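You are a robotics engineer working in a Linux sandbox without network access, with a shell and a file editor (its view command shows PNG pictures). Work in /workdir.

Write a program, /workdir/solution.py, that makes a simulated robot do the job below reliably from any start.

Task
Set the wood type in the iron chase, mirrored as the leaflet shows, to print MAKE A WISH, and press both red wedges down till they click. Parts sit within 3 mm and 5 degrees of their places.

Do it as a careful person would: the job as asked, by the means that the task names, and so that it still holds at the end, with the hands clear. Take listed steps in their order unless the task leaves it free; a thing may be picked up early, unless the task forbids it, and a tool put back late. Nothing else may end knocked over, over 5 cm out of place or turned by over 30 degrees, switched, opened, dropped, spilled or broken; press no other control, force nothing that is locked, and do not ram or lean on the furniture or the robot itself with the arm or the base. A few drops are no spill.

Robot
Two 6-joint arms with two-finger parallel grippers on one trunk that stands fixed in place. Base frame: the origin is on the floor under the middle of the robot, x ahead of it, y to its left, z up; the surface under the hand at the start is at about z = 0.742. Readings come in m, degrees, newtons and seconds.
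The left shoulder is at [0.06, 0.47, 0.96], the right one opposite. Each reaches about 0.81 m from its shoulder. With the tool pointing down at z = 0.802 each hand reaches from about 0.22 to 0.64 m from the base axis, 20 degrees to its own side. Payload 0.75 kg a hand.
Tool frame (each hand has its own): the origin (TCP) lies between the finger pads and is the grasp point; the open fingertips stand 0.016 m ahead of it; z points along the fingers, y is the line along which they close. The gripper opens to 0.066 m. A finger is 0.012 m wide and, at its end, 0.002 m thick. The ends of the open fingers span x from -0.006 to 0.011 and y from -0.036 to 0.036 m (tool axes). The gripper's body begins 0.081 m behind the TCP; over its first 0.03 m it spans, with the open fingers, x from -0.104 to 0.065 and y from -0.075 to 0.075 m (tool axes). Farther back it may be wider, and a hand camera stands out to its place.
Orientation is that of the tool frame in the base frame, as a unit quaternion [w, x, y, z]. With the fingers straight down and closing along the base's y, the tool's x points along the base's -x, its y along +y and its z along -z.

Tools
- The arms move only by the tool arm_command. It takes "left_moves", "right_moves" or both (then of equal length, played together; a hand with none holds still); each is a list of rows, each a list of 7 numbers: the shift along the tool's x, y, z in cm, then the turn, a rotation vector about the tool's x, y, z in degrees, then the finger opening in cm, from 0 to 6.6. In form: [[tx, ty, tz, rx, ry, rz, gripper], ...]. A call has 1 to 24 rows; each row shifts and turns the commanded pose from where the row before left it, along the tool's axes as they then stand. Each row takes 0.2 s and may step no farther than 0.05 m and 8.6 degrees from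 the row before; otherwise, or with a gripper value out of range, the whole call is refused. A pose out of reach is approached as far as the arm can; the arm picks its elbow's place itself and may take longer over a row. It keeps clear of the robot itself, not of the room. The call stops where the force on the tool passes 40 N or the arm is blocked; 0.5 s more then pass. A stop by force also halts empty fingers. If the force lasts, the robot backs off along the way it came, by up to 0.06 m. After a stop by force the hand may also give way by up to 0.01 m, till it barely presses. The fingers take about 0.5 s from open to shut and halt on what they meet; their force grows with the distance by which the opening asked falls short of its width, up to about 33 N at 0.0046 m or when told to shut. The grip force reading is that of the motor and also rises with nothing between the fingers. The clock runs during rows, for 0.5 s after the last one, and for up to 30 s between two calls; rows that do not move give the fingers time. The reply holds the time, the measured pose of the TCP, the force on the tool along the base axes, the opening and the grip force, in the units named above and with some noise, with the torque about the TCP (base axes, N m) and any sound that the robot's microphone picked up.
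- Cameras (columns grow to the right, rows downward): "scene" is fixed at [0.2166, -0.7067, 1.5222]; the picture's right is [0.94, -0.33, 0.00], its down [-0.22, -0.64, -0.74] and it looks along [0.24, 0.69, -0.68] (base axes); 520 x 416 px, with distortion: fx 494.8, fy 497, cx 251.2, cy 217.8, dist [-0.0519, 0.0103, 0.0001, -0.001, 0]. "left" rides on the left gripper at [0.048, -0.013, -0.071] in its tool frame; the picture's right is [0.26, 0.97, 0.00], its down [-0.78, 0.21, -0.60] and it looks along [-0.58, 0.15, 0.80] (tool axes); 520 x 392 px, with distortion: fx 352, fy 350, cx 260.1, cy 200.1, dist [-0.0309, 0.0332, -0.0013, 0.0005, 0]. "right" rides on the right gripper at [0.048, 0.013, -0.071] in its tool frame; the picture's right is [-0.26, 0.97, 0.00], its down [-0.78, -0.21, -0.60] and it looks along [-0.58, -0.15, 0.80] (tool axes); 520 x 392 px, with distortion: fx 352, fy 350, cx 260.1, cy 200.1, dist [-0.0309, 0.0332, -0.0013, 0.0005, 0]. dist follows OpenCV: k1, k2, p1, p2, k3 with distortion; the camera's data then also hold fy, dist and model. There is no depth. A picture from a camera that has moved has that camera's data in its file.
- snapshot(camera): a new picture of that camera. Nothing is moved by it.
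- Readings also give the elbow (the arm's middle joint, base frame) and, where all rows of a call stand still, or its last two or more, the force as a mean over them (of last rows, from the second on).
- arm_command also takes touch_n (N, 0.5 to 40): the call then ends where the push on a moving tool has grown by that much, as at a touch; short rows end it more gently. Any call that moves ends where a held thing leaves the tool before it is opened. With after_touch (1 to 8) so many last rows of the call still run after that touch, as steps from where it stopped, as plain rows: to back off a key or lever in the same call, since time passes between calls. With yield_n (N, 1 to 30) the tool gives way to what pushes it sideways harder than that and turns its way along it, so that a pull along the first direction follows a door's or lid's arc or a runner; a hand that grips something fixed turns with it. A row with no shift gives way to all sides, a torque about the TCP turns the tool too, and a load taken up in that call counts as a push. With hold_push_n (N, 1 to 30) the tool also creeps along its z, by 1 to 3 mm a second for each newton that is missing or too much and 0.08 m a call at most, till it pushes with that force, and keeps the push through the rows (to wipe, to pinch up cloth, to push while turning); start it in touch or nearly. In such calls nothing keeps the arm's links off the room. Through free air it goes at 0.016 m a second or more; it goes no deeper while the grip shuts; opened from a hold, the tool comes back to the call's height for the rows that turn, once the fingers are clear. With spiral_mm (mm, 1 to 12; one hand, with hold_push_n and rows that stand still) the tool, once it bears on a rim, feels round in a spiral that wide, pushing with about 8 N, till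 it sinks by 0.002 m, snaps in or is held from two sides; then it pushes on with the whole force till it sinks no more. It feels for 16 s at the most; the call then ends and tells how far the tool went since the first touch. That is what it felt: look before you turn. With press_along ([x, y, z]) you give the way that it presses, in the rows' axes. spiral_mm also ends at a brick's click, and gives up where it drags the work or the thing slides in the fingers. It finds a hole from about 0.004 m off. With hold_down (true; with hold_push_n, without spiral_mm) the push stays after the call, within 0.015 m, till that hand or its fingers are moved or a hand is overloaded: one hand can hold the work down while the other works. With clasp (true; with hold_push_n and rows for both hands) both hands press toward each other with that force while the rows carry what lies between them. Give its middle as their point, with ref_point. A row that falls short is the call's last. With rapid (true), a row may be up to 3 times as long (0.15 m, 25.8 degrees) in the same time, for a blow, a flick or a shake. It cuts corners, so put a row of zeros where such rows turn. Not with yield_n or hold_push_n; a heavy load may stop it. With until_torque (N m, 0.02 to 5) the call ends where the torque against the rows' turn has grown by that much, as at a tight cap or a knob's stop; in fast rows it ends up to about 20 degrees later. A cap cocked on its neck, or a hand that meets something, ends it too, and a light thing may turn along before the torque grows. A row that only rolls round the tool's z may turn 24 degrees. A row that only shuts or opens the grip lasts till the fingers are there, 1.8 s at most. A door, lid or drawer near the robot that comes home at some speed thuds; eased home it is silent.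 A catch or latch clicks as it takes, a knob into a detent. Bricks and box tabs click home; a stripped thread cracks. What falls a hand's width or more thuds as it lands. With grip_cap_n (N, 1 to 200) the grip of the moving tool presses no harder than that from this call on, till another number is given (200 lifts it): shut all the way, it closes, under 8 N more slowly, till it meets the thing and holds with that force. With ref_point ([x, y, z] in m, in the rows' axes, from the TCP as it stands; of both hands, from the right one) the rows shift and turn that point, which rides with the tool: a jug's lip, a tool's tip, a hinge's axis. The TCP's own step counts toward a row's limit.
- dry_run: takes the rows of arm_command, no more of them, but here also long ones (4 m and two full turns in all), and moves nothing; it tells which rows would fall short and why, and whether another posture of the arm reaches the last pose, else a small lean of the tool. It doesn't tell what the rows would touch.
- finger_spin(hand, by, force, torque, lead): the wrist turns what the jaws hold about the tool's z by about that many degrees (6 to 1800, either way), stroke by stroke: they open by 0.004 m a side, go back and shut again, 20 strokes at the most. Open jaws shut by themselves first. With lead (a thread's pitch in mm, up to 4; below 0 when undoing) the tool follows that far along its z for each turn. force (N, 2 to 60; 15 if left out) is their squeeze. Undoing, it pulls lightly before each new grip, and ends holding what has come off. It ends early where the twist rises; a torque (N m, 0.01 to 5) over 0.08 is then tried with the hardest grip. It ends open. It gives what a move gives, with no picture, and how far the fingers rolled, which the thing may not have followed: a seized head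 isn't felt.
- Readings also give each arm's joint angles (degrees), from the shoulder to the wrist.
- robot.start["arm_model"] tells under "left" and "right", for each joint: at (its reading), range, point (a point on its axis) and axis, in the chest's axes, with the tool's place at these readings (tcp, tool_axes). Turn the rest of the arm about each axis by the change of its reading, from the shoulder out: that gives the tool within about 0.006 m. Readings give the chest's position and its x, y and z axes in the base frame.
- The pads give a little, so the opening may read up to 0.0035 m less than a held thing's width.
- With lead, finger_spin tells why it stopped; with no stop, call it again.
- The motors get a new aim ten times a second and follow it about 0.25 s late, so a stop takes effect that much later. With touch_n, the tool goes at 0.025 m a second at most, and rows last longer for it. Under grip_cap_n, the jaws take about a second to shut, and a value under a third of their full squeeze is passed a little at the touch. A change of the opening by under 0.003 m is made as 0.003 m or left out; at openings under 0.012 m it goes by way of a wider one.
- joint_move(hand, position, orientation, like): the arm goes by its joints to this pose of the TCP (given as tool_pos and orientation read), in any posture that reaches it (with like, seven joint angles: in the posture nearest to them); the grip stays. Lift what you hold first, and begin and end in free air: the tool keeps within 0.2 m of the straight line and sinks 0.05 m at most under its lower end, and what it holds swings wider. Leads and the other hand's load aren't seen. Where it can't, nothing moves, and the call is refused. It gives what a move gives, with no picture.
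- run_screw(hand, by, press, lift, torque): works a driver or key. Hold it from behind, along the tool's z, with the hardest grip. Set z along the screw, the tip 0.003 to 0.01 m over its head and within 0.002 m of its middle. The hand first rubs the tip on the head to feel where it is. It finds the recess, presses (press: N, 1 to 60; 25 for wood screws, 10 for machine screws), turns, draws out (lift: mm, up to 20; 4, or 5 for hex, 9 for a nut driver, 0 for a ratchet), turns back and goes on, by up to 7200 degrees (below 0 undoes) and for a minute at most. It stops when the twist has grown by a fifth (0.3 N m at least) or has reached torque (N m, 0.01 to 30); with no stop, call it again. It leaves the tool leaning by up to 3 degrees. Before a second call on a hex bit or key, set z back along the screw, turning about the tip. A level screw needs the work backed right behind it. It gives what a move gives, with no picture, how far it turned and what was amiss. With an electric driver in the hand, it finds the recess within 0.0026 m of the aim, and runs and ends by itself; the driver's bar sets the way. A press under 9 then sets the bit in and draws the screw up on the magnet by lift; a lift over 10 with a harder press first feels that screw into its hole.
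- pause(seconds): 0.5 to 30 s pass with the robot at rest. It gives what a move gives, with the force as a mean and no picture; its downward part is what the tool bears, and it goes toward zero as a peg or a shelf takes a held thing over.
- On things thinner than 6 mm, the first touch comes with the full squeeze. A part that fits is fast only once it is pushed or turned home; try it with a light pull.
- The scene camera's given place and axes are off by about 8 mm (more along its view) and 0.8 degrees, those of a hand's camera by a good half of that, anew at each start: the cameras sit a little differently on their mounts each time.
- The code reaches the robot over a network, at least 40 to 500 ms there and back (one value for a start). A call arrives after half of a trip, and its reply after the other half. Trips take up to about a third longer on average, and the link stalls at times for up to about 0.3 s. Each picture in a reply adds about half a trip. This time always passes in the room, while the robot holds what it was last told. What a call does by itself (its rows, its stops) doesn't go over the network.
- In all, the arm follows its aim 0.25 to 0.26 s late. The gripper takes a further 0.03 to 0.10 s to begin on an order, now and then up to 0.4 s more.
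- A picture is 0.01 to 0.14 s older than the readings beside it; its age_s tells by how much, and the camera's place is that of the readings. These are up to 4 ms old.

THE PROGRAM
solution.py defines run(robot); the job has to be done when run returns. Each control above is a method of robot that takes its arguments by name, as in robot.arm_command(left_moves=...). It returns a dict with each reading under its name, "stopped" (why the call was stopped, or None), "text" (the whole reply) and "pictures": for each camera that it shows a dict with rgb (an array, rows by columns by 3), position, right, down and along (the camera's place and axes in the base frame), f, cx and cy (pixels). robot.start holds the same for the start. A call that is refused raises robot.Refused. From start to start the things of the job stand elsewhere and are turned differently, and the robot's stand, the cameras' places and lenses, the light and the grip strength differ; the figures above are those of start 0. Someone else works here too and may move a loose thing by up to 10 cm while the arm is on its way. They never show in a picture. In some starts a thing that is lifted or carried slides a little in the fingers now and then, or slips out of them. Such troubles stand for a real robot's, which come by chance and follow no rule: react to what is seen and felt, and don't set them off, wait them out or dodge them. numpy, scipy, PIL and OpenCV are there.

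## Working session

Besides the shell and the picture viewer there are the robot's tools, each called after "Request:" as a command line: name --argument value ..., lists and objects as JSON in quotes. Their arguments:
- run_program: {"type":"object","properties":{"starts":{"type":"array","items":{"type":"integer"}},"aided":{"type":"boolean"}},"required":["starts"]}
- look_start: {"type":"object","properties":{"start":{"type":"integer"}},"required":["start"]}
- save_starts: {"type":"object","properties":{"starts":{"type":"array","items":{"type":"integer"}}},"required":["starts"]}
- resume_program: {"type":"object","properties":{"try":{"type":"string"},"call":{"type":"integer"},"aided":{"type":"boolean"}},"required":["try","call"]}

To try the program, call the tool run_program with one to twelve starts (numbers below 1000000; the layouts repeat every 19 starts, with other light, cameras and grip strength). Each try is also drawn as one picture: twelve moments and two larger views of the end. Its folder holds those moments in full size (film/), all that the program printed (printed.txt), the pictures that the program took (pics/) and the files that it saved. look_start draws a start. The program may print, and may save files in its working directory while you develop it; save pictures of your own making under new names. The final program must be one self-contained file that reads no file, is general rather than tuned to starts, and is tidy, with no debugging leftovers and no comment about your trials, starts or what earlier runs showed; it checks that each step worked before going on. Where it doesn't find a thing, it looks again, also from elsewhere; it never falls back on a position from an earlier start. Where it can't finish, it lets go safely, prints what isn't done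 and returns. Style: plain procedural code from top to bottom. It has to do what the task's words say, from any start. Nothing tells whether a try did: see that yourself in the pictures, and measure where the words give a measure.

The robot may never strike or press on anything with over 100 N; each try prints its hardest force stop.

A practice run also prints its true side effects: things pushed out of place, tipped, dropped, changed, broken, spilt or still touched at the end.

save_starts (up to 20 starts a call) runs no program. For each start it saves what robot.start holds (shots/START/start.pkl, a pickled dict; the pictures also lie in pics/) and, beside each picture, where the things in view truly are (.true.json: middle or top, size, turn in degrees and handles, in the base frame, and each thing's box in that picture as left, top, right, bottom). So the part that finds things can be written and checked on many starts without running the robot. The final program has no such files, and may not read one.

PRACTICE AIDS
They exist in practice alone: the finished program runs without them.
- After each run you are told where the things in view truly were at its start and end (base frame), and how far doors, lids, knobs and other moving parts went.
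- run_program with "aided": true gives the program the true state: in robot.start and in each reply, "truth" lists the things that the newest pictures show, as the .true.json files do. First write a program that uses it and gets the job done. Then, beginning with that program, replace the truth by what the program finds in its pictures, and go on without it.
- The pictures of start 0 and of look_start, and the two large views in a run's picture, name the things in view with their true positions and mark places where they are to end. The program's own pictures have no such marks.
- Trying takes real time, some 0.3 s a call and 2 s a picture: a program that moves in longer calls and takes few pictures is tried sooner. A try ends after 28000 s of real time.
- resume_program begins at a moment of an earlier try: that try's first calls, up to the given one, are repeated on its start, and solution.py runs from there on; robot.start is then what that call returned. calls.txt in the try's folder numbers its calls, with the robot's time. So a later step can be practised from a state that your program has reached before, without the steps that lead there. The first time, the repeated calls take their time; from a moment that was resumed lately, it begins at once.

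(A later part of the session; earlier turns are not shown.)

Request:
run_program --starts '[24,26,28,29,30,31,33,34,35,36,37,39]' --aided true

```text
start 24: the program ran to its end; ended at 1170 s after 566 calls; force stops 0; side effects: none; picture: runs/012_start24/film.png
truly, at the start (base frame, m): letter m block middle [0.569, -0.146, 0.764], turned -85.0 degrees; letter a block middle [0.504, 0.009, 0.764], turned 91.0 degrees; letter k block middle [0.488, -0.105, 0.764], turned -127.0 degrees; letter e block middle [0.36, -0.246, 0.754], turned -83.0 degrees; blank spacer block middle [0.359, -0.084, 0.753], turned -20.0 degrees; letter a block middle [0.569, -0.208, 0.764], turned -85.0 degrees; star block middle [0.498, -0.312, 0.754], turned -14.0 degrees; letter w block middle [0.374, -0.146, 0.754], turned 131.0 degrees; letter i block middle [0.43, -0.053, 0.764], turned 72.0 degrees; letter s block middle [0.569, -0.022, 0.764], turned -91.0 degrees; letter h block middle [0.374, 0.015, 0.754], turned 27.0 degrees; exclamation mark block middle [0.569, -0.084, 0.764], turned 92.0 degrees; red wedge middle [0.451, -0.162, 0.76], turned 85.0 degrees; red wedge middle [0.515, -0.19, 0.76], turned -58.0 degrees; type tray middle [0.504, -0.115, 0.75], turned -90.0 degrees; iron chase middle [0.524, 0.185, 0.75], turned -90.0 degrees
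truly, at the end (base frame, m): letter m block middle [0.553, 0.119, 0.758], turned -90.0 degrees; letter a block middle [0.553, 0.237, 0.758], turned -90.0 degrees; letter k block middle [0.553, 0.175, 0.758], turned -90.0 degrees; letter e block middle [0.553, 0.199, 0.758], turned -90.0 degrees; blank spacer block middle [0.553, 0.217, 0.757], turned -90.0 degrees; letter a block middle [0.552, 0.149, 0.758], turned -90.0 degrees; star block middle [0.496, 0.12, 0.758], turned -90.0 degrees; letter w block middle [0.496, 0.157, 0.758], turned -90.0 degrees; letter i block middle [0.496, 0.181, 0.758], turned 90.0 degrees; letter s block middle [0.496, 0.199, 0.758], turned -90.0 degrees; letter h block middle [0.495, 0.224, 0.758], turned -90.0 degrees; exclamation mark block middle [0.496, 0.243, 0.758], turned -90.0 degrees; red wedge middle [0.553, 0.259, 0.761], turned -90.0 degrees; red wedge middle [0.496, 0.259, 0.761], turned 90.0 degrees; purple album page middle [0.574, -0.455, 0.756], turned -90.0 degrees; iron chase middle [0.524, 0.185, 0.75], turned -90.0 degrees

start 26: the program ran to its end; ended at 1100 s after 608 calls; force stops 0; side effects: none; picture: runs/012_start26/film.png
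truly, at the start (base frame, m): letter m block middle [0.519, -0.146, 0.764], turned -85.0 degrees; letter a block middle [0.454, 0.009, 0.764], turned 91.0 degrees; letter k block middle [0.434, -0.218, 0.764], turned 144.0 degrees; letter e block middle [0.322, -0.056, 0.754], turned 68.0 degrees; blank spacer block middle [0.362, -0.166, 0.763], turned 1.0 degrees; letter a block middle [0.519, -0.208, 0.764], turned -85.0 degrees; star block middle [0.322, -0.139, 0.754], turned -180.0 degrees; letter w block middle [0.446, -0.083, 0.764], turned 9.0 degrees; letter i block middle [0.468, -0.313, 0.754], turned -48.0 degrees; letter s block middle [0.519, -0.022, 0.764], turned -91.0 degrees; letter h block middle [0.375, 0.095, 0.754], turned 107.0 degrees; exclamation mark block middle [0.519, -0.084, 0.764], turned 92.0 degrees; red wedge middle [0.397, -0.161, 0.76], turned 176.0 degrees; red wedge middle [0.317, -0.228, 0.75], turned -156.0 degrees; type tray middle [0.454, -0.115, 0.75], turned -90.0 degrees; iron chase middle [0.474, 0.185, 0.75], turned -90.0 degrees
truly, at the end (base frame, m): letter m block middle [0.503, 0.119, 0.758], turned -90.0 degrees; letter a block middle [0.503, 0.149, 0.758], turned -90.0 degrees; letter k block middle [0.503, 0.175, 0.758], turned -90.0 degrees; letter e block middle [0.503, 0.199, 0.758], turned -90.0 degrees; blank spacer block middle [0.503, 0.217, 0.757], turned 90.0 degrees; letter a block middle [0.503, 0.237, 0.758], turned -90.0 degrees; star block middle [0.446, 0.12, 0.758], turned -90.0 degrees; letter w block middle [0.446, 0.157, 0.758], turned -90.0 degrees; letter i block middle [0.446, 0.181, 0.758], turned 90.0 degrees; letter s block middle [0.446, 0.199, 0.758], turned -90.0 degrees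; letter h block middle [0.446, 0.224, 0.758], turned -90.0 degrees; exclamation mark block middle [0.446, 0.243, 0.758], turned -90.0 degrees; red wedge middle [0.503, 0.259, 0.761], turned -90.0 degrees; red wedge middle [0.446, 0.259, 0.761], turned -90.0 degrees; folded blue t-shirt middle [0.419, 0.47, 0.773], turned -89.0 degrees; folded blue t-shirt middle [0.429, 0.474, 0.752], turned -91.0 degrees

start 28: the program ran to its end; ended at 907 s after 525 calls; force stops 0; side effects: none; picture: runs/012_start28/film.png
truly, at the start (base frame, m): letter m block middle [0.519, -0.096, 0.764], turned -85.0 degrees; letter a block middle [0.454, 0.059, 0.764], turned 91.0 degrees; letter k block middle [0.293, -0.147, 0.754], turned -169.0 degrees; letter e block middle [0.375, -0.041, 0.764], turned 71.0 degrees; blank spacer block middle [0.297, -0.037, 0.753], turned 56.0 degrees; letter a block middle [0.519, -0.158, 0.764], turned -85.0 degrees; star block middle [0.389, -0.127, 0.764], turned -86.0 degrees; letter w block middle [0.463, -0.051, 0.764], turned -82.0 degrees; letter i block middle [0.454, -0.127, 0.764], turned -95.0 degrees; letter s block middle [0.519, 0.028, 0.764], turned -91.0 degrees; letter h block middle [0.337, 0.112, 0.754], turned 128.0 degrees; exclamation mark block middle [0.519, -0.034, 0.764], turned 92.0 degrees; red wedge middle [0.463, -0.168, 0.76], turned 151.0 degrees; red wedge middle [0.401, -0.25, 0.75], turned -111.0 degrees; type tray middle [0.454, -0.065, 0.75], turned -90.0 degrees; iron chase middle [0.474, 0.235, 0.75], turned -90.0 degrees
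truly, at the end (base frame, m): letter m block middle [0.504, 0.168, 0.758], turned -90.0 degrees; letter a block middle [0.504, 0.198, 0.758], turned -90.0 degrees; letter k block middle [0.504, 0.225, 0.758], turned -90.0 degrees; letter e block middle [0.504, 0.249, 0.758], turned -90.0 degrees; blank spacer block middle [0.504, 0.266, 0.757], turned 90.0 degrees; letter a block middle [0.504, 0.287, 0.758], turned -90.0 degrees; star block middle [0.447, 0.17, 0.758], turned -90.0 degrees; letter w block middle [0.447, 0.206, 0.758], turned -90.0 degrees; letter i block middle [0.447, 0.231, 0.758], turned -90.0 degrees; letter s block middle [0.447, 0.249, 0.758], turned -90.0 degrees; letter h block middle [0.446, 0.273, 0.758], turned 90.0 degrees; exclamation mark block middle [0.446, 0.293, 0.758], turned -90.0 degrees; red wedge middle [0.503, 0.309, 0.761], turned -90.0 degrees; red wedge middle [0.446, 0.309, 0.761], turned -90.0 degrees; folded blue t-shirt middle [0.419, 0.52, 0.773], turned -89.0 degrees; folded blue t-shirt middle [0.429, 0.524, 0.752], turned -91.0 degrees

start 29: the program ran to its end; ended at 1297 s after 607 calls; force stops 0; side effects: none; picture: runs/012_start29/film.png
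truly, at the start (base frame, m): letter m block middle [0.519, -0.146, 0.764], turned -85.0 degrees; letter a block middle [0.454, 0.009, 0.764], turned 91.0 degrees; letter k block middle [0.434, -0.309, 0.754], turned 138.0 degrees; letter e block middle [0.457, -0.254, 0.764], turned 153.0 degrees; blank spacer block middle [0.384, -0.194, 0.763], turned -108.0 degrees; letter a block middle [0.519, -0.208, 0.764], turned -85.0 degrees; star block middle [0.306, -0.23, 0.754], turned -32.0 degrees; letter w block middle [0.315, -0.05, 0.754], turned 132.0 degrees; letter i block middle [0.312, -0.172, 0.754], turned 141.0 degrees; letter s block middle [0.519, -0.022, 0.764], turned -91.0 degrees; letter h block middle [0.33, 0.035, 0.754], turned -86.0 degrees; exclamation mark block middle [0.519, -0.084, 0.764], turned 92.0 degrees; red wedge middle [0.404, -0.148, 0.76], turned 159.0 degrees; red wedge middle [0.454, -0.143, 0.76], turned 111.0 degrees; type tray middle [0.454, -0.115, 0.75], turned -90.0 degrees; iron chase middle [0.474, 0.185, 0.75], turned -90.0 degrees
truly, at the end (base frame, m): letter m block middle [0.504, 0.118, 0.758], turned -90.0 degrees; letter a block middle [0.504, 0.148, 0.758], turned -90.0 degrees; letter k block middle [0.504, 0.175, 0.758], turned -90.0 degrees; letter e block middle [0.504, 0.199, 0.758], turned -90.0 degrees; blank spacer block middle [0.504, 0.216, 0.757], turned 90.0 degrees; letter a block middle [0.504, 0.236, 0.758], turned -90.0 degrees; star block middle [0.447, 0.12, 0.758], turned -90.0 degrees; letter w block middle [0.447, 0.156, 0.758], turned -90.0 degrees; letter i block middle [0.447, 0.181, 0.758], turned 90.0 degrees; letter s block middle [0.447, 0.199, 0.758], turned -90.0 degrees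; letter h block middle [0.447, 0.223, 0.758], turned 90.0 degrees; exclamation mark block middle [0.447, 0.243, 0.758], turned -90.0 degrees; red wedge middle [0.447, 0.259, 0.761], turned -91.0 degrees; red wedge middle [0.504, 0.259, 0.761], turned 90.0 degrees; folded blue t-shirt middle [0.419, 0.47, 0.773], turned -89.0 degrees; folded blue t-shirt middle [0.429, 0.474, 0.752], turned -91.0 degrees

start 30: the program ran to its end; ended at 1047 s after 645 calls; force stops 0; side effects: none; picture: runs/012_start30/film.png
truly, at the start (base frame, m): letter m block middle [0.519, -0.046, 0.764], turned -85.0 degrees; letter a block middle [0.454, 0.109, 0.764], turned 91.0 degrees; letter k block middle [0.415, -0.032, 0.764], turned 167.0 degrees; letter e block middle [0.49, -0.199, 0.754], turned -4.0 degrees; blank spacer block middle [0.373, -0.026, 0.763], turned 23.0 degrees; letter a block middle [0.519, -0.108, 0.764], turned -85.0 degrees; star block middle [0.389, 0.058, 0.764], turned 4.0 degrees; letter w block middle [0.313, -0.109, 0.754], turned -67.0 degrees; letter i block middle [0.462, -0.011, 0.764], turned -153.0 degrees; letter s block middle [0.519, 0.078, 0.764], turned -91.0 degrees; letter h block middle [0.344, 0.183, 0.754], turned -55.0 degrees; exclamation mark block middle [0.519, 0.016, 0.764], turned 92.0 degrees; red wedge middle [0.449, -0.206, 0.75], turned -70.0 degrees; red wedge middle [0.323, 0.011, 0.75], turned -22.0 degrees; type tray middle [0.454, -0.015, 0.75], turned -90.0 degrees; purple album page middle [0.524, -0.355, 0.756], turned -90.0 degrees
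truly, at the end (base frame, m): letter m block middle [0.503, 0.219, 0.758], turned -90.0 degrees; letter a block middle [0.503, 0.249, 0.758], turned -90.0 degrees; letter k block middle [0.503, 0.275, 0.758], turned -90.0 degrees; letter e block middle [0.503, 0.299, 0.758], turned -90.0 degrees; blank spacer block middle [0.503, 0.317, 0.757], turned -90.0 degrees; letter a block middle [0.503, 0.337, 0.758], turned -90.0 degrees; star block middle [0.446, 0.22, 0.758], turned -90.0 degrees; letter w block middle [0.446, 0.257, 0.758], turned -90.0 degrees; letter i block middle [0.446, 0.281, 0.758], turned -90.0 degrees; letter s block middle [0.446, 0.299, 0.758], turned -90.0 degrees; letter h block middle [0.446, 0.324, 0.758], turned -90.0 degrees; exclamation mark block middle [0.446, 0.344, 0.758], turned -89.0 degrees; red wedge middle [0.445, 0.359, 0.761], turned -90.0 degrees; red wedge middle [0.502, 0.359, 0.761], turned 91.0 degrees; folded blue t-shirt middle [0.419, 0.57, 0.773], turned -89.0 degrees; iron chase middle [0.474, 0.285, 0.75], turned -90.0 degrees

start 31: the program ran to its end; ended at 1069 s after 535 calls; force stops 0; side effects: none; picture: runs/012_start31/film.png
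truly, at the start (base frame, m): letter m block middle [0.519, -0.096, 0.764], turned -85.0 degrees; letter a block middle [0.454, 0.059, 0.764], turned 91.0 degrees; letter k block middle [0.341, -0.256, 0.754], turned -172.0 degrees; letter e block middle [0.383, -0.063, 0.764], turned -79.0 degrees; blank spacer block middle [0.313, -0.001, 0.753], turned -119.0 degrees; letter a block middle [0.519, -0.158, 0.764], turned -85.0 degrees; star block middle [0.453, -0.177, 0.764], turned 111.0 degrees; letter w block middle [0.464, -0.034, 0.764], turned -122.0 degrees; letter i block middle [0.299, -0.088, 0.754], turned 45.0 degrees; letter s block middle [0.519, 0.028, 0.764], turned -91.0 degrees; letter h block middle [0.341, 0.136, 0.754], turned 173.0 degrees; exclamation mark block middle [0.519, -0.034, 0.764], turned 92.0 degrees; red wedge middle [0.39, -0.204, 0.76], turned 69.0 degrees; red wedge middle [0.326, -0.154, 0.75], turned -130.0 degrees; iron chase middle [0.474, 0.235, 0.75], turned -90.0 degrees; type tray middle [0.454, -0.065, 0.75], turned -90.0 degrees
truly, at the end (base frame, m): letter m block middle [0.503, 0.169, 0.758], turned -90.0 degrees; letter a block middle [0.503, 0.199, 0.758], turned -90.0 degrees; letter k block middle [0.503, 0.225, 0.758], turned -90.0 degrees; letter e block middle [0.503, 0.249, 0.758], turned -90.0 degrees; blank spacer block middle [0.503, 0.267, 0.757], turned -90.0 degrees; letter a block middle [0.503, 0.287, 0.758], turned -90.0 degrees; star block middle [0.446, 0.17, 0.758], turned -90.0 degrees; letter w block middle [0.446, 0.207, 0.758], turned -90.0 degrees; letter i block middle [0.446, 0.231, 0.758], turned 90.0 degrees; letter s block middle [0.446, 0.249, 0.758], turned -90.0 degrees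; letter h block middle [0.446, 0.274, 0.758], turned -90.0 degrees; exclamation mark block middle [0.446, 0.293, 0.758], turned -90.0 degrees; red wedge middle [0.502, 0.309, 0.761], turned -90.0 degrees; red wedge middle [0.445, 0.309, 0.761], turned -90.0 degrees; folded blue t-shirt middle [0.419, 0.52, 0.773], turned -89.0 degrees; purple album page middle [0.524, -0.405, 0.756], turned -90.0 degrees

start 33: the program ran to its end; ended at 1211 s after 605 calls; force stops 0; side effects: none; picture: runs/012_start33/film.png
truly, at the start (base frame, m): letter m block middle [0.519, -0.096, 0.764], turned -85.0 degrees; letter a block middle [0.454, 0.059, 0.764], turned 91.0 degrees; letter k block middle [0.318, -0.238, 0.754], turned -87.0 degrees; letter e block middle [0.292, -0.087, 0.754], turned 169.0 degrees; blank spacer block middle [0.389, -0.007, 0.763], turned 21.0 degrees; letter a block middle [0.519, -0.158, 0.764], turned -85.0 degrees; star block middle [0.419, -0.165, 0.764], turned -174.0 degrees; letter w block middle [0.424, -0.253, 0.754], turned 157.0 degrees; letter i block middle [0.364, -0.257, 0.754], turned 158.0 degrees; letter s block middle [0.519, 0.028, 0.764], turned -91.0 degrees; letter h block middle [0.389, 0.059, 0.764], turned -90.0 degrees; exclamation mark block middle [0.519, -0.034, 0.764], turned 92.0 degrees; red wedge middle [0.325, 0.005, 0.75], turned 13.0 degrees; red wedge middle [0.441, -0.045, 0.76], turned 138.0 degrees; type tray middle [0.454, -0.065, 0.75], turned -90.0 degrees; iron chase middle [0.474, 0.235, 0.75], turned -90.0 degrees
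truly, at the end (base frame, m): letter m block middle [0.504, 0.168, 0.758], turned -90.0 degrees; letter a block middle [0.504, 0.198, 0.758], turned -90.0 degrees; letter k block middle [0.504, 0.225, 0.758], turned -90.0 degrees; letter e block middle [0.504, 0.249, 0.758], turned -90.0 degrees; blank spacer block middle [0.504, 0.266, 0.757], turned -90.0 degrees; letter a block middle [0.505, 0.286, 0.758], turned -90.0 degrees; star block middle [0.447, 0.17, 0.758], turned -90.0 degrees; letter w block middle [0.447, 0.206, 0.758], turned -90.0 degrees; letter i block middle [0.447, 0.231, 0.758], turned -90.0 degrees; letter s block middle [0.447, 0.249, 0.758], turned -90.0 degrees; letter h block middle [0.447, 0.273, 0.758], turned 90.0 degrees; exclamation mark block middle [0.448, 0.293, 0.758], turned -90.0 degrees; red wedge middle [0.504, 0.309, 0.761], turned -90.0 degrees; red wedge middle [0.447, 0.309, 0.761], turned -91.0 degrees; folded blue t-shirt middle [0.419, 0.52, 0.773], turned -89.0 degrees; folded blue t-shirt middle [0.429, 0.524, 0.752], turned -91.0 degrees

start 34: the program ran to its end; ended at 1194 s after 665 calls; force stops 0; side effects: none; picture: runs/012_start34/film.png
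truly, at the start (base frame, m): letter m block middle [0.519, -0.146, 0.764], turned -85.0 degrees; letter a block middle [0.454, 0.009, 0.764], turned 91.0 degrees; letter k block middle [0.492, -0.314, 0.754], turned 86.0 degrees; letter e block middle [0.428, -0.051, 0.764], turned 176.0 degrees; blank spacer block middle [0.298, -0.222, 0.753], turned 138.0 degrees; letter a block middle [0.519, -0.208, 0.764], turned -85.0 degrees; star block middle [0.405, -0.119, 0.764], turned -89.0 degrees; letter w block middle [0.438, -0.306, 0.754], turned -60.0 degrees; letter i block middle [0.467, -0.211, 0.764], turned 27.0 degrees; letter s block middle [0.519, -0.022, 0.764], turned -91.0 degrees; letter h block middle [0.389, 0.009, 0.764], turned -90.0 degrees; exclamation mark block middle [0.519, -0.084, 0.764], turned 92.0 degrees; red wedge middle [0.312, -0.152, 0.75], turned 155.0 degrees; red wedge middle [0.321, -0.074, 0.75], turned -47.0 degrees; type tray middle [0.454, -0.115, 0.75], turned -90.0 degrees; purple album page middle [0.524, -0.455, 0.756], turned -90.0 degrees
truly, at the end (base frame, m): letter m block middle [0.504, 0.118, 0.758], turned -90.0 degrees; letter a block middle [0.504, 0.148, 0.758], turned -90.0 degrees; letter k block middle [0.504, 0.175, 0.758], turned -90.0 degrees; letter e block middle [0.504, 0.199, 0.758], turned -90.0 degrees; blank spacer block middle [0.503, 0.216, 0.757], turned -90.0 degrees; letter a block middle [0.504, 0.236, 0.758], turned -90.0 degrees; star block middle [0.447, 0.119, 0.758], turned -90.0 degrees; letter w block middle [0.447, 0.156, 0.758], turned -90.0 degrees; letter i block middle [0.447, 0.18, 0.758], turned -90.0 degrees; letter s block middle [0.446, 0.198, 0.758], turned 90.0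 degrees; letter h block middle [0.446, 0.223, 0.758], turned -90.0 degrees; exclamation mark block middle [0.447, 0.243, 0.758], turned -90.0 degrees; red wedge middle [0.446, 0.259, 0.761], turned 90.0 degrees; red wedge middle [0.503, 0.259, 0.761], turned 90.0 degrees; folded blue t-shirt middle [0.419, 0.47, 0.773], turned -89.0 degrees; purple album page middle [0.524, -0.455, 0.756], turned -90.0 degrees

start 35: the program ran to its end; ended at 1031 s after 560 calls; force stops 0; side effects: none; picture: runs/012_start35/film.png
truly, at the start (base frame, m): letter m block middle [0.519, -0.046, 0.764], turned -85.0 degrees; letter a block middle [0.454, 0.109, 0.764], turned 91.0 degrees; letter k block middle [0.32, -0.148, 0.754], turned 51.0 degrees; letter e block middle [0.326, -0.031, 0.754], turned -162.0 degrees; blank spacer block middle [0.409, 0.034, 0.763], turned 104.0 degrees; letter a block middle [0.519, -0.108, 0.764], turned -85.0 degrees; star block middle [0.457, -0.21, 0.754], turned -73.0 degrees; letter w block middle [0.299, 0.033, 0.754], turned 50.0 degrees; letter i block middle [0.329, -0.2, 0.754], turned -136.0 degrees; letter s block middle [0.519, 0.078, 0.764], turned -91.0 degrees; letter h block middle [0.353, 0.188, 0.754], turned 117.0 degrees; exclamation mark block middle [0.519, 0.016, 0.764], turned 92.0 degrees; red wedge middle [0.398, -0.024, 0.76], turned 90.0 degrees; red wedge middle [0.412, -0.15, 0.76], turned -95.0 degrees; type tray middle [0.454, -0.015, 0.75], turned -90.0 degrees; iron chase middle [0.474, 0.285, 0.75], turned -90.0 degrees
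truly, at the end (base frame, m): letter m block middle [0.502, 0.219, 0.758], turned -90.0 degrees; letter a block middle [0.502, 0.249, 0.758], turned -90.0 degrees; letter k block middle [0.502, 0.275, 0.758], turned -90.0 degrees; letter e block middle [0.503, 0.299, 0.758], turned -90.0 degrees; blank spacer block middle [0.502, 0.317, 0.757], turned 90.0 degrees; letter a block middle [0.503, 0.337, 0.758], turned -91.0 degrees; star block middle [0.446, 0.22, 0.758], turned -90.0 degrees; letter w block middle [0.446, 0.257, 0.758], turned -90.0 degrees; letter i block middle [0.446, 0.281, 0.758], turned -90.0 degrees; letter s block middle [0.446, 0.299, 0.758], turned -90.0 degrees; letter h block middle [0.446, 0.324, 0.758], turned 90.0 degrees; exclamation mark block middle [0.445, 0.343, 0.758], turned -90.0 degrees; red wedge middle [0.503, 0.359, 0.761], turned -90.0 degrees; red wedge middle [0.446, 0.359, 0.761], turned -91.0 degrees; folded blue t-shirt middle [0.419, 0.57, 0.773], turned -89.0 degrees; iron chase middle [0.474, 0.285, 0.75], turned -90.0 degrees

start 36: the program ran to its end; ended at 758 s after 441 calls; force stops 0; side effects: none; picture: runs/012_start36/film.png
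truly, at the start (base frame, m): letter m block middle [0.519, -0.046, 0.764], turned -85.0 degrees; letter a block middle [0.454, 0.109, 0.764], turned 91.0 degrees; letter k block middle [0.436, -0.06, 0.764], turned -89.0 degrees; letter e block middle [0.461, -0.21, 0.754], turned -22.0 degrees; blank spacer block middle [0.454, 0.047, 0.763], turned -93.0 degrees; letter a block middle [0.519, -0.108, 0.764], turned -85.0 degrees; star block middle [0.401, 0.041, 0.764], turned -169.0 degrees; letter w block middle [0.306, 0.035, 0.754], turned -133.0 degrees; letter i block middle [0.335, -0.1, 0.754], turned -150.0 degrees; letter s block middle [0.519, 0.078, 0.764], turned -91.0 degrees; letter h block middle [0.375, 0.119, 0.764], turned 34.0 degrees; exclamation mark block middle [0.519, 0.016, 0.764], turned 92.0 degrees; red wedge middle [0.444, -0.017, 0.76], turned 0.0 degrees; red wedge middle [0.435, -0.147, 0.76], turned 166.0 degrees; type tray middle [0.454, -0.015, 0.75], turned -90.0 degrees; iron chase middle [0.474, 0.285, 0.75], turned -90.0 degrees
truly, at the end (base frame, m): letter m block middle [0.503, 0.219, 0.758], turned -90.0 degrees; letter a block middle [0.503, 0.249, 0.758], turned -90.0 degrees; letter k block middle [0.503, 0.275, 0.758], turned -90.0 degrees; letter e block middle [0.503, 0.299, 0.758], turned -90.0 degrees; blank spacer block middle [0.503, 0.317, 0.757], turned -90.0 degrees; letter a block middle [0.503, 0.337, 0.758], turned -90.0 degrees; star block middle [0.446, 0.22, 0.758], turned -90.0 degrees; letter w block middle [0.446, 0.257, 0.758], turned -90.0 degrees; letter i block middle [0.446, 0.284, 0.758], turned -89.0 degrees; letter s block middle [0.519, 0.078, 0.764], turned -91.0 degrees; letter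 h block middle [0.375, 0.119, 0.764], turned 34.0 degrees; exclamation mark block middle [0.519, 0.016, 0.764], turned 92.0 degrees; red wedge middle [0.444, -0.017, 0.76], turned 1.0 degrees; red wedge middle [0.435, -0.147, 0.76], turned 165.0 degrees; folded blue t-shirt middle [0.419, 0.57, 0.773], turned -89.0 degrees; iron chase middle [0.475, 0.285, 0.75], turned -90.0 degrees
Not done: the part "I" could not be set; still to be set: I, S, H, !, wedge, wedge

start 37: the program ran to its end; ended at 1014 s after 578 calls; force stops 0; side effects: none; picture: runs/012_start37/film.png
truly, at the start (base frame, m): letter m block middle [0.519, -0.196, 0.764], turned -85.0 degrees; letter a block middle [0.454, -0.041, 0.764], turned 91.0 degrees; letter k block middle [0.376, -0.17, 0.764], turned -86.0 degrees; letter e block middle [0.467, -0.241, 0.764], turned 136.0 degrees; blank spacer block middle [0.391, -0.078, 0.763], turned -84.0 degrees; letter a block middle [0.519, -0.258, 0.764], turned -85.0 degrees; star block middle [0.315, -0.091, 0.754], turned 36.0 degrees; letter w block middle [0.302, -0.159, 0.754], turned -42.0 degrees; letter i block middle [0.324, -0.244, 0.754], turned 173.0 degrees; letter s block middle [0.519, -0.072, 0.764], turned -91.0 degrees; letter h block middle [0.352, 0.043, 0.754], turned 159.0 degrees; exclamation mark block middle [0.519, -0.134, 0.764], turned 92.0 degrees; red wedge middle [0.295, -0.312, 0.75], turned 116.0 degrees; red wedge middle [0.376, -0.238, 0.76], turned 163.0 degrees; purple album page middle [0.524, -0.505, 0.756], turned -90.0 degrees; blue album page middle [0.612, -0.505, 0.756], turned -90.0 degrees
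truly, at the end (base frame, m): letter m block middle [0.503, 0.069, 0.758], turned -90.0 degrees; letter a block middle [0.503, 0.099, 0.758], turned -90.0 degrees; letter k block middle [0.503, 0.125, 0.758], turned -90.0 degrees; letter e block middle [0.503, 0.149, 0.758], turned -90.0 degrees; blank spacer block middle [0.503, 0.167, 0.757], turned -90.0 degrees; letter a block middle [0.503, 0.187, 0.758], turned -90.0 degrees; star block middle [0.446, 0.07, 0.758], turned -90.0 degrees; letter w block middle [0.446, 0.107, 0.758], turned -90.0 degrees; letter i block middle [0.446, 0.131, 0.758], turned 90.0 degrees; letter s block middle [0.446, 0.149, 0.758], turned -90.0 degrees; letter h block middle [0.446, 0.174, 0.758], turned 90.0 degrees; exclamation mark block middle [0.446, 0.194, 0.758], turned -90.0 degrees; red wedge middle [0.503, 0.209, 0.761], turned 91.0 degrees; folded blue t-shirt middle [0.419, 0.42, 0.773], turned -89.0 degrees; purple album page middle [0.524, -0.505, 0.756], turned -90.0 degrees; type tray middle [0.454, -0.165, 0.75], turned -90.0 degrees

start 39: the program ran to its end; ended at 1099 s after 571 calls; force stops 0; side effects: none; picture: runs/012_start39/film.png
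truly, at the start (base frame, m): letter m block middle [0.506, -0.132, 0.764], turned 14.0 degrees; letter a block middle [0.454, 0.009, 0.764], turned 91.0 degrees; letter k block middle [0.319, -0.082, 0.754], turned 174.0 degrees; letter e block middle [0.44, -0.048, 0.764], turned -173.0 degrees; blank spacer block middle [0.388, -0.245, 0.763], turned -94.0 degrees; letter a block middle [0.519, -0.208, 0.764], turned -85.0 degrees; star block middle [0.381, -0.125, 0.764], turned -114.0 degrees; letter w block middle [0.473, -0.305, 0.754], turned -147.0 degrees; letter i block middle [0.37, -0.056, 0.764], turned -14.0 degrees; letter s block middle [0.519, -0.022, 0.764], turned -91.0 degrees; letter h block middle [0.371, 0.104, 0.754], turned 126.0 degrees; exclamation mark block middle [0.519, -0.084, 0.764], turned 92.0 degrees; red wedge middle [0.308, -0.159, 0.75], turned -15.0 degrees; red wedge middle [0.302, -0.238, 0.75], turned 0.0 degrees; iron chase middle [0.474, 0.185, 0.75], turned -90.0 degrees; type tray middle [0.454, -0.115, 0.75], turned -90.0 degrees
truly, at the end (base frame, m): letter m block middle [0.503, 0.119, 0.758], turned -90.0 degrees; letter a block middle [0.503, 0.149, 0.758], turned -90.0 degrees; letter k block middle [0.503, 0.175, 0.758], turned -90.0 degrees; letter e block middle [0.503, 0.199, 0.758], turned -90.0 degrees; blank spacer block middle [0.503, 0.217, 0.757], turned 90.0 degrees; letter a block middle [0.503, 0.237, 0.758], turned -90.0 degrees; star block middle [0.446, 0.12, 0.758], turned -90.0 degrees; letter w block middle [0.446, 0.157, 0.758], turned -90.0 degrees; letter i block middle [0.446, 0.181, 0.758], turned -90.0 degrees; letter s block middle [0.446, 0.199, 0.758], turned -90.0 degrees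; letter h block middle [0.446, 0.224, 0.758], turned -90.0 degrees; exclamation mark block middle [0.446, 0.243, 0.758], turned -90.0 degrees; red wedge middle [0.503, 0.259, 0.761], turned 90.0 degrees; red wedge middle [0.446, 0.259, 0.761], turned 90.0 degrees; folded blue t-shirt middle [0.419, 0.47, 0.773], turned -89.0 degrees; folded blue t-shirt middle [0.429, 0.475, 0.752], turned -91.0 degrees
```

```bash
cd /workdir && cat > stat.sh <<'E'
#!/bin/bash
# compact digest
for d in "$@"; do echo "== $d snaps $(grep -c 'heard: snap' $d/log.txt) downs $(grep -c ' down ' $d/log.txt) steps $(grep -c STEP $d/log.txt) $(tail -1 $d/log.txt) $(cat $d/printed.txt)"; grep -E "TROUBLE|missing \['|no longer|>>|Traceback|Error" $d/log.txt | grep -v "heard: snap\|None \['stops so far[^']*'\]" | cut -c1-${W:-150} | head -${N:-8}; done
E
./stat.sh runs/012_start*; grep -vE "settle|again" runs/012_start36/log.txt | awk '/STEP I/{f=1} f' | cut -c1-140 | head -50
```

```text
== runs/012_start24 snaps 2 downs 17 steps 27 [566] real 902 cpu 50 
== runs/012_start26 snaps 2 downs 19 steps 29 [608] real 861 cpu 54 
[192] no longer clear
== runs/012_start28 snaps 2 downs 14 steps 25 [525] real 752 cpu 51 
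== runs/012_start29 snaps 2 downs 20 steps 26 [607] real 970 cpu 56 
== runs/012_start30 snaps 2 downs 32 steps 26 [645] real 868 cpu 56 
[448] TROUBLE the part does not go into the channel
== runs/012_start31 snaps 2 downs 17 steps 25 [535] real 849 cpu 49 
== runs/012_start33 snaps 2 downs 25 steps 27 [605] real 947 cpu 51 
== runs/012_start34 snaps 2 downs 15 steps 35 [665] real 927 cpu 56 
== runs/012_start35 snaps 2 downs 20 steps 24 [560] real 827 cpu 49 
== runs/012_start36 snaps 0 downs 14 steps 13 [441] real 653 cpu 54 Not done: the part "I" could not be set; still to be set: I, S, H, !, wedge, wedge
[316] TROUBLE the part does not sit in its slot
== runs/012_start37 snaps 2 downs 21 steps 27 [578] real 827 cpu 51 
== runs/012_start39 snaps 2 downs 14 steps 28 [571] real 858 cpu 51 
[256] STEP I right  5.6 0 [ 321.1 -114.9  752.5] -> [389.8  29.8 762.5]
[263]   at grasp [-0.4  0.3 -0.1]
[264]   width 10.9 12.000000000000002
[269]   load unclear 0.29 0.23 [-2.9  0.   1.7 -0.1 -2.7 -0. ]
[270]   put [1.1 2.9 3.8] 6.982027406622016
[272] STEP I left final 0.8 0 [390.9  32.9 762.5] -> [0. 0. 0.]
[279]   at grasp [ 0.7 -0.   1.3]
[280]   width 32.9 34.0
[285]   load 0.71 0.66 [ 1.8 -0.  -0.4 -0.1  1.7  0.2]
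[285]     chase 0.74 0.17 [ 0.2  0.1 -0.1]
[287]   down [ 0.8 -0.5  2.4] spare 1.0 9.8
[288]   slid [ 0.8 -1.5  2.5]
[291]     chase 0.74 0.2 [-0.1 -0.   0.1]
[291]   in slot I 0.85 [-5.   0.6  0.5 -0.   1.1  0.2]
[294]   width 32.9 34.0
[297]   load 0.63 0.68 [-3.2  0.   0.6  0.   2.2 -0.2]
[297]     chase 0.75 0.17 [ 0.1  0.2 -0. ]
[299]   down [ 0.1 -1.1  1.8] spare 1.0 5.8
[300]   slid [ 0.5 -2.4  1.5]
[303]     chase 0.72 0.24 [ 0.1 -0.1  0.1]
[303]   in slot I 0.85 [-4.1  0.3  0.7  0.   1.1  0.5]
[306]   width 32.9 34.0
[309]   load 0.6 0.68 [-2.6  0.   1.1  0.1  1.9 -0.3]
[309]     chase 0.76 0.18 [ 0.2 -0.2 -0.1]
[312]   down [0.1 0.2 1.3] spare 1.0 8.3
[313]   slid [ 0.7 -2.5  1.3]
[316]     chase 0.69 0.24 [0.  0.1 0.2]
[316]   in slot I 0.85 [-3.1  0.5  0.6  0.   1.2  0.5]
[316] TROUBLE the part does not sit in its slot
[325]     chase 0.52 2.73 [0. 0. 0.]
[335] missing []
[335] missing []
[388]     chase 0.5 3.95 [0. 0. 0.]
[388] tray [0.63, 0.21]
[388] missing []
[388] missing []
[440]     chase 0.48 3.93 [ 0.2 -0.1 -0. ]
[440] tray [0.6, 0.24]
[440] missing []
[440] missing []
[441] real 653 cpu 54
```

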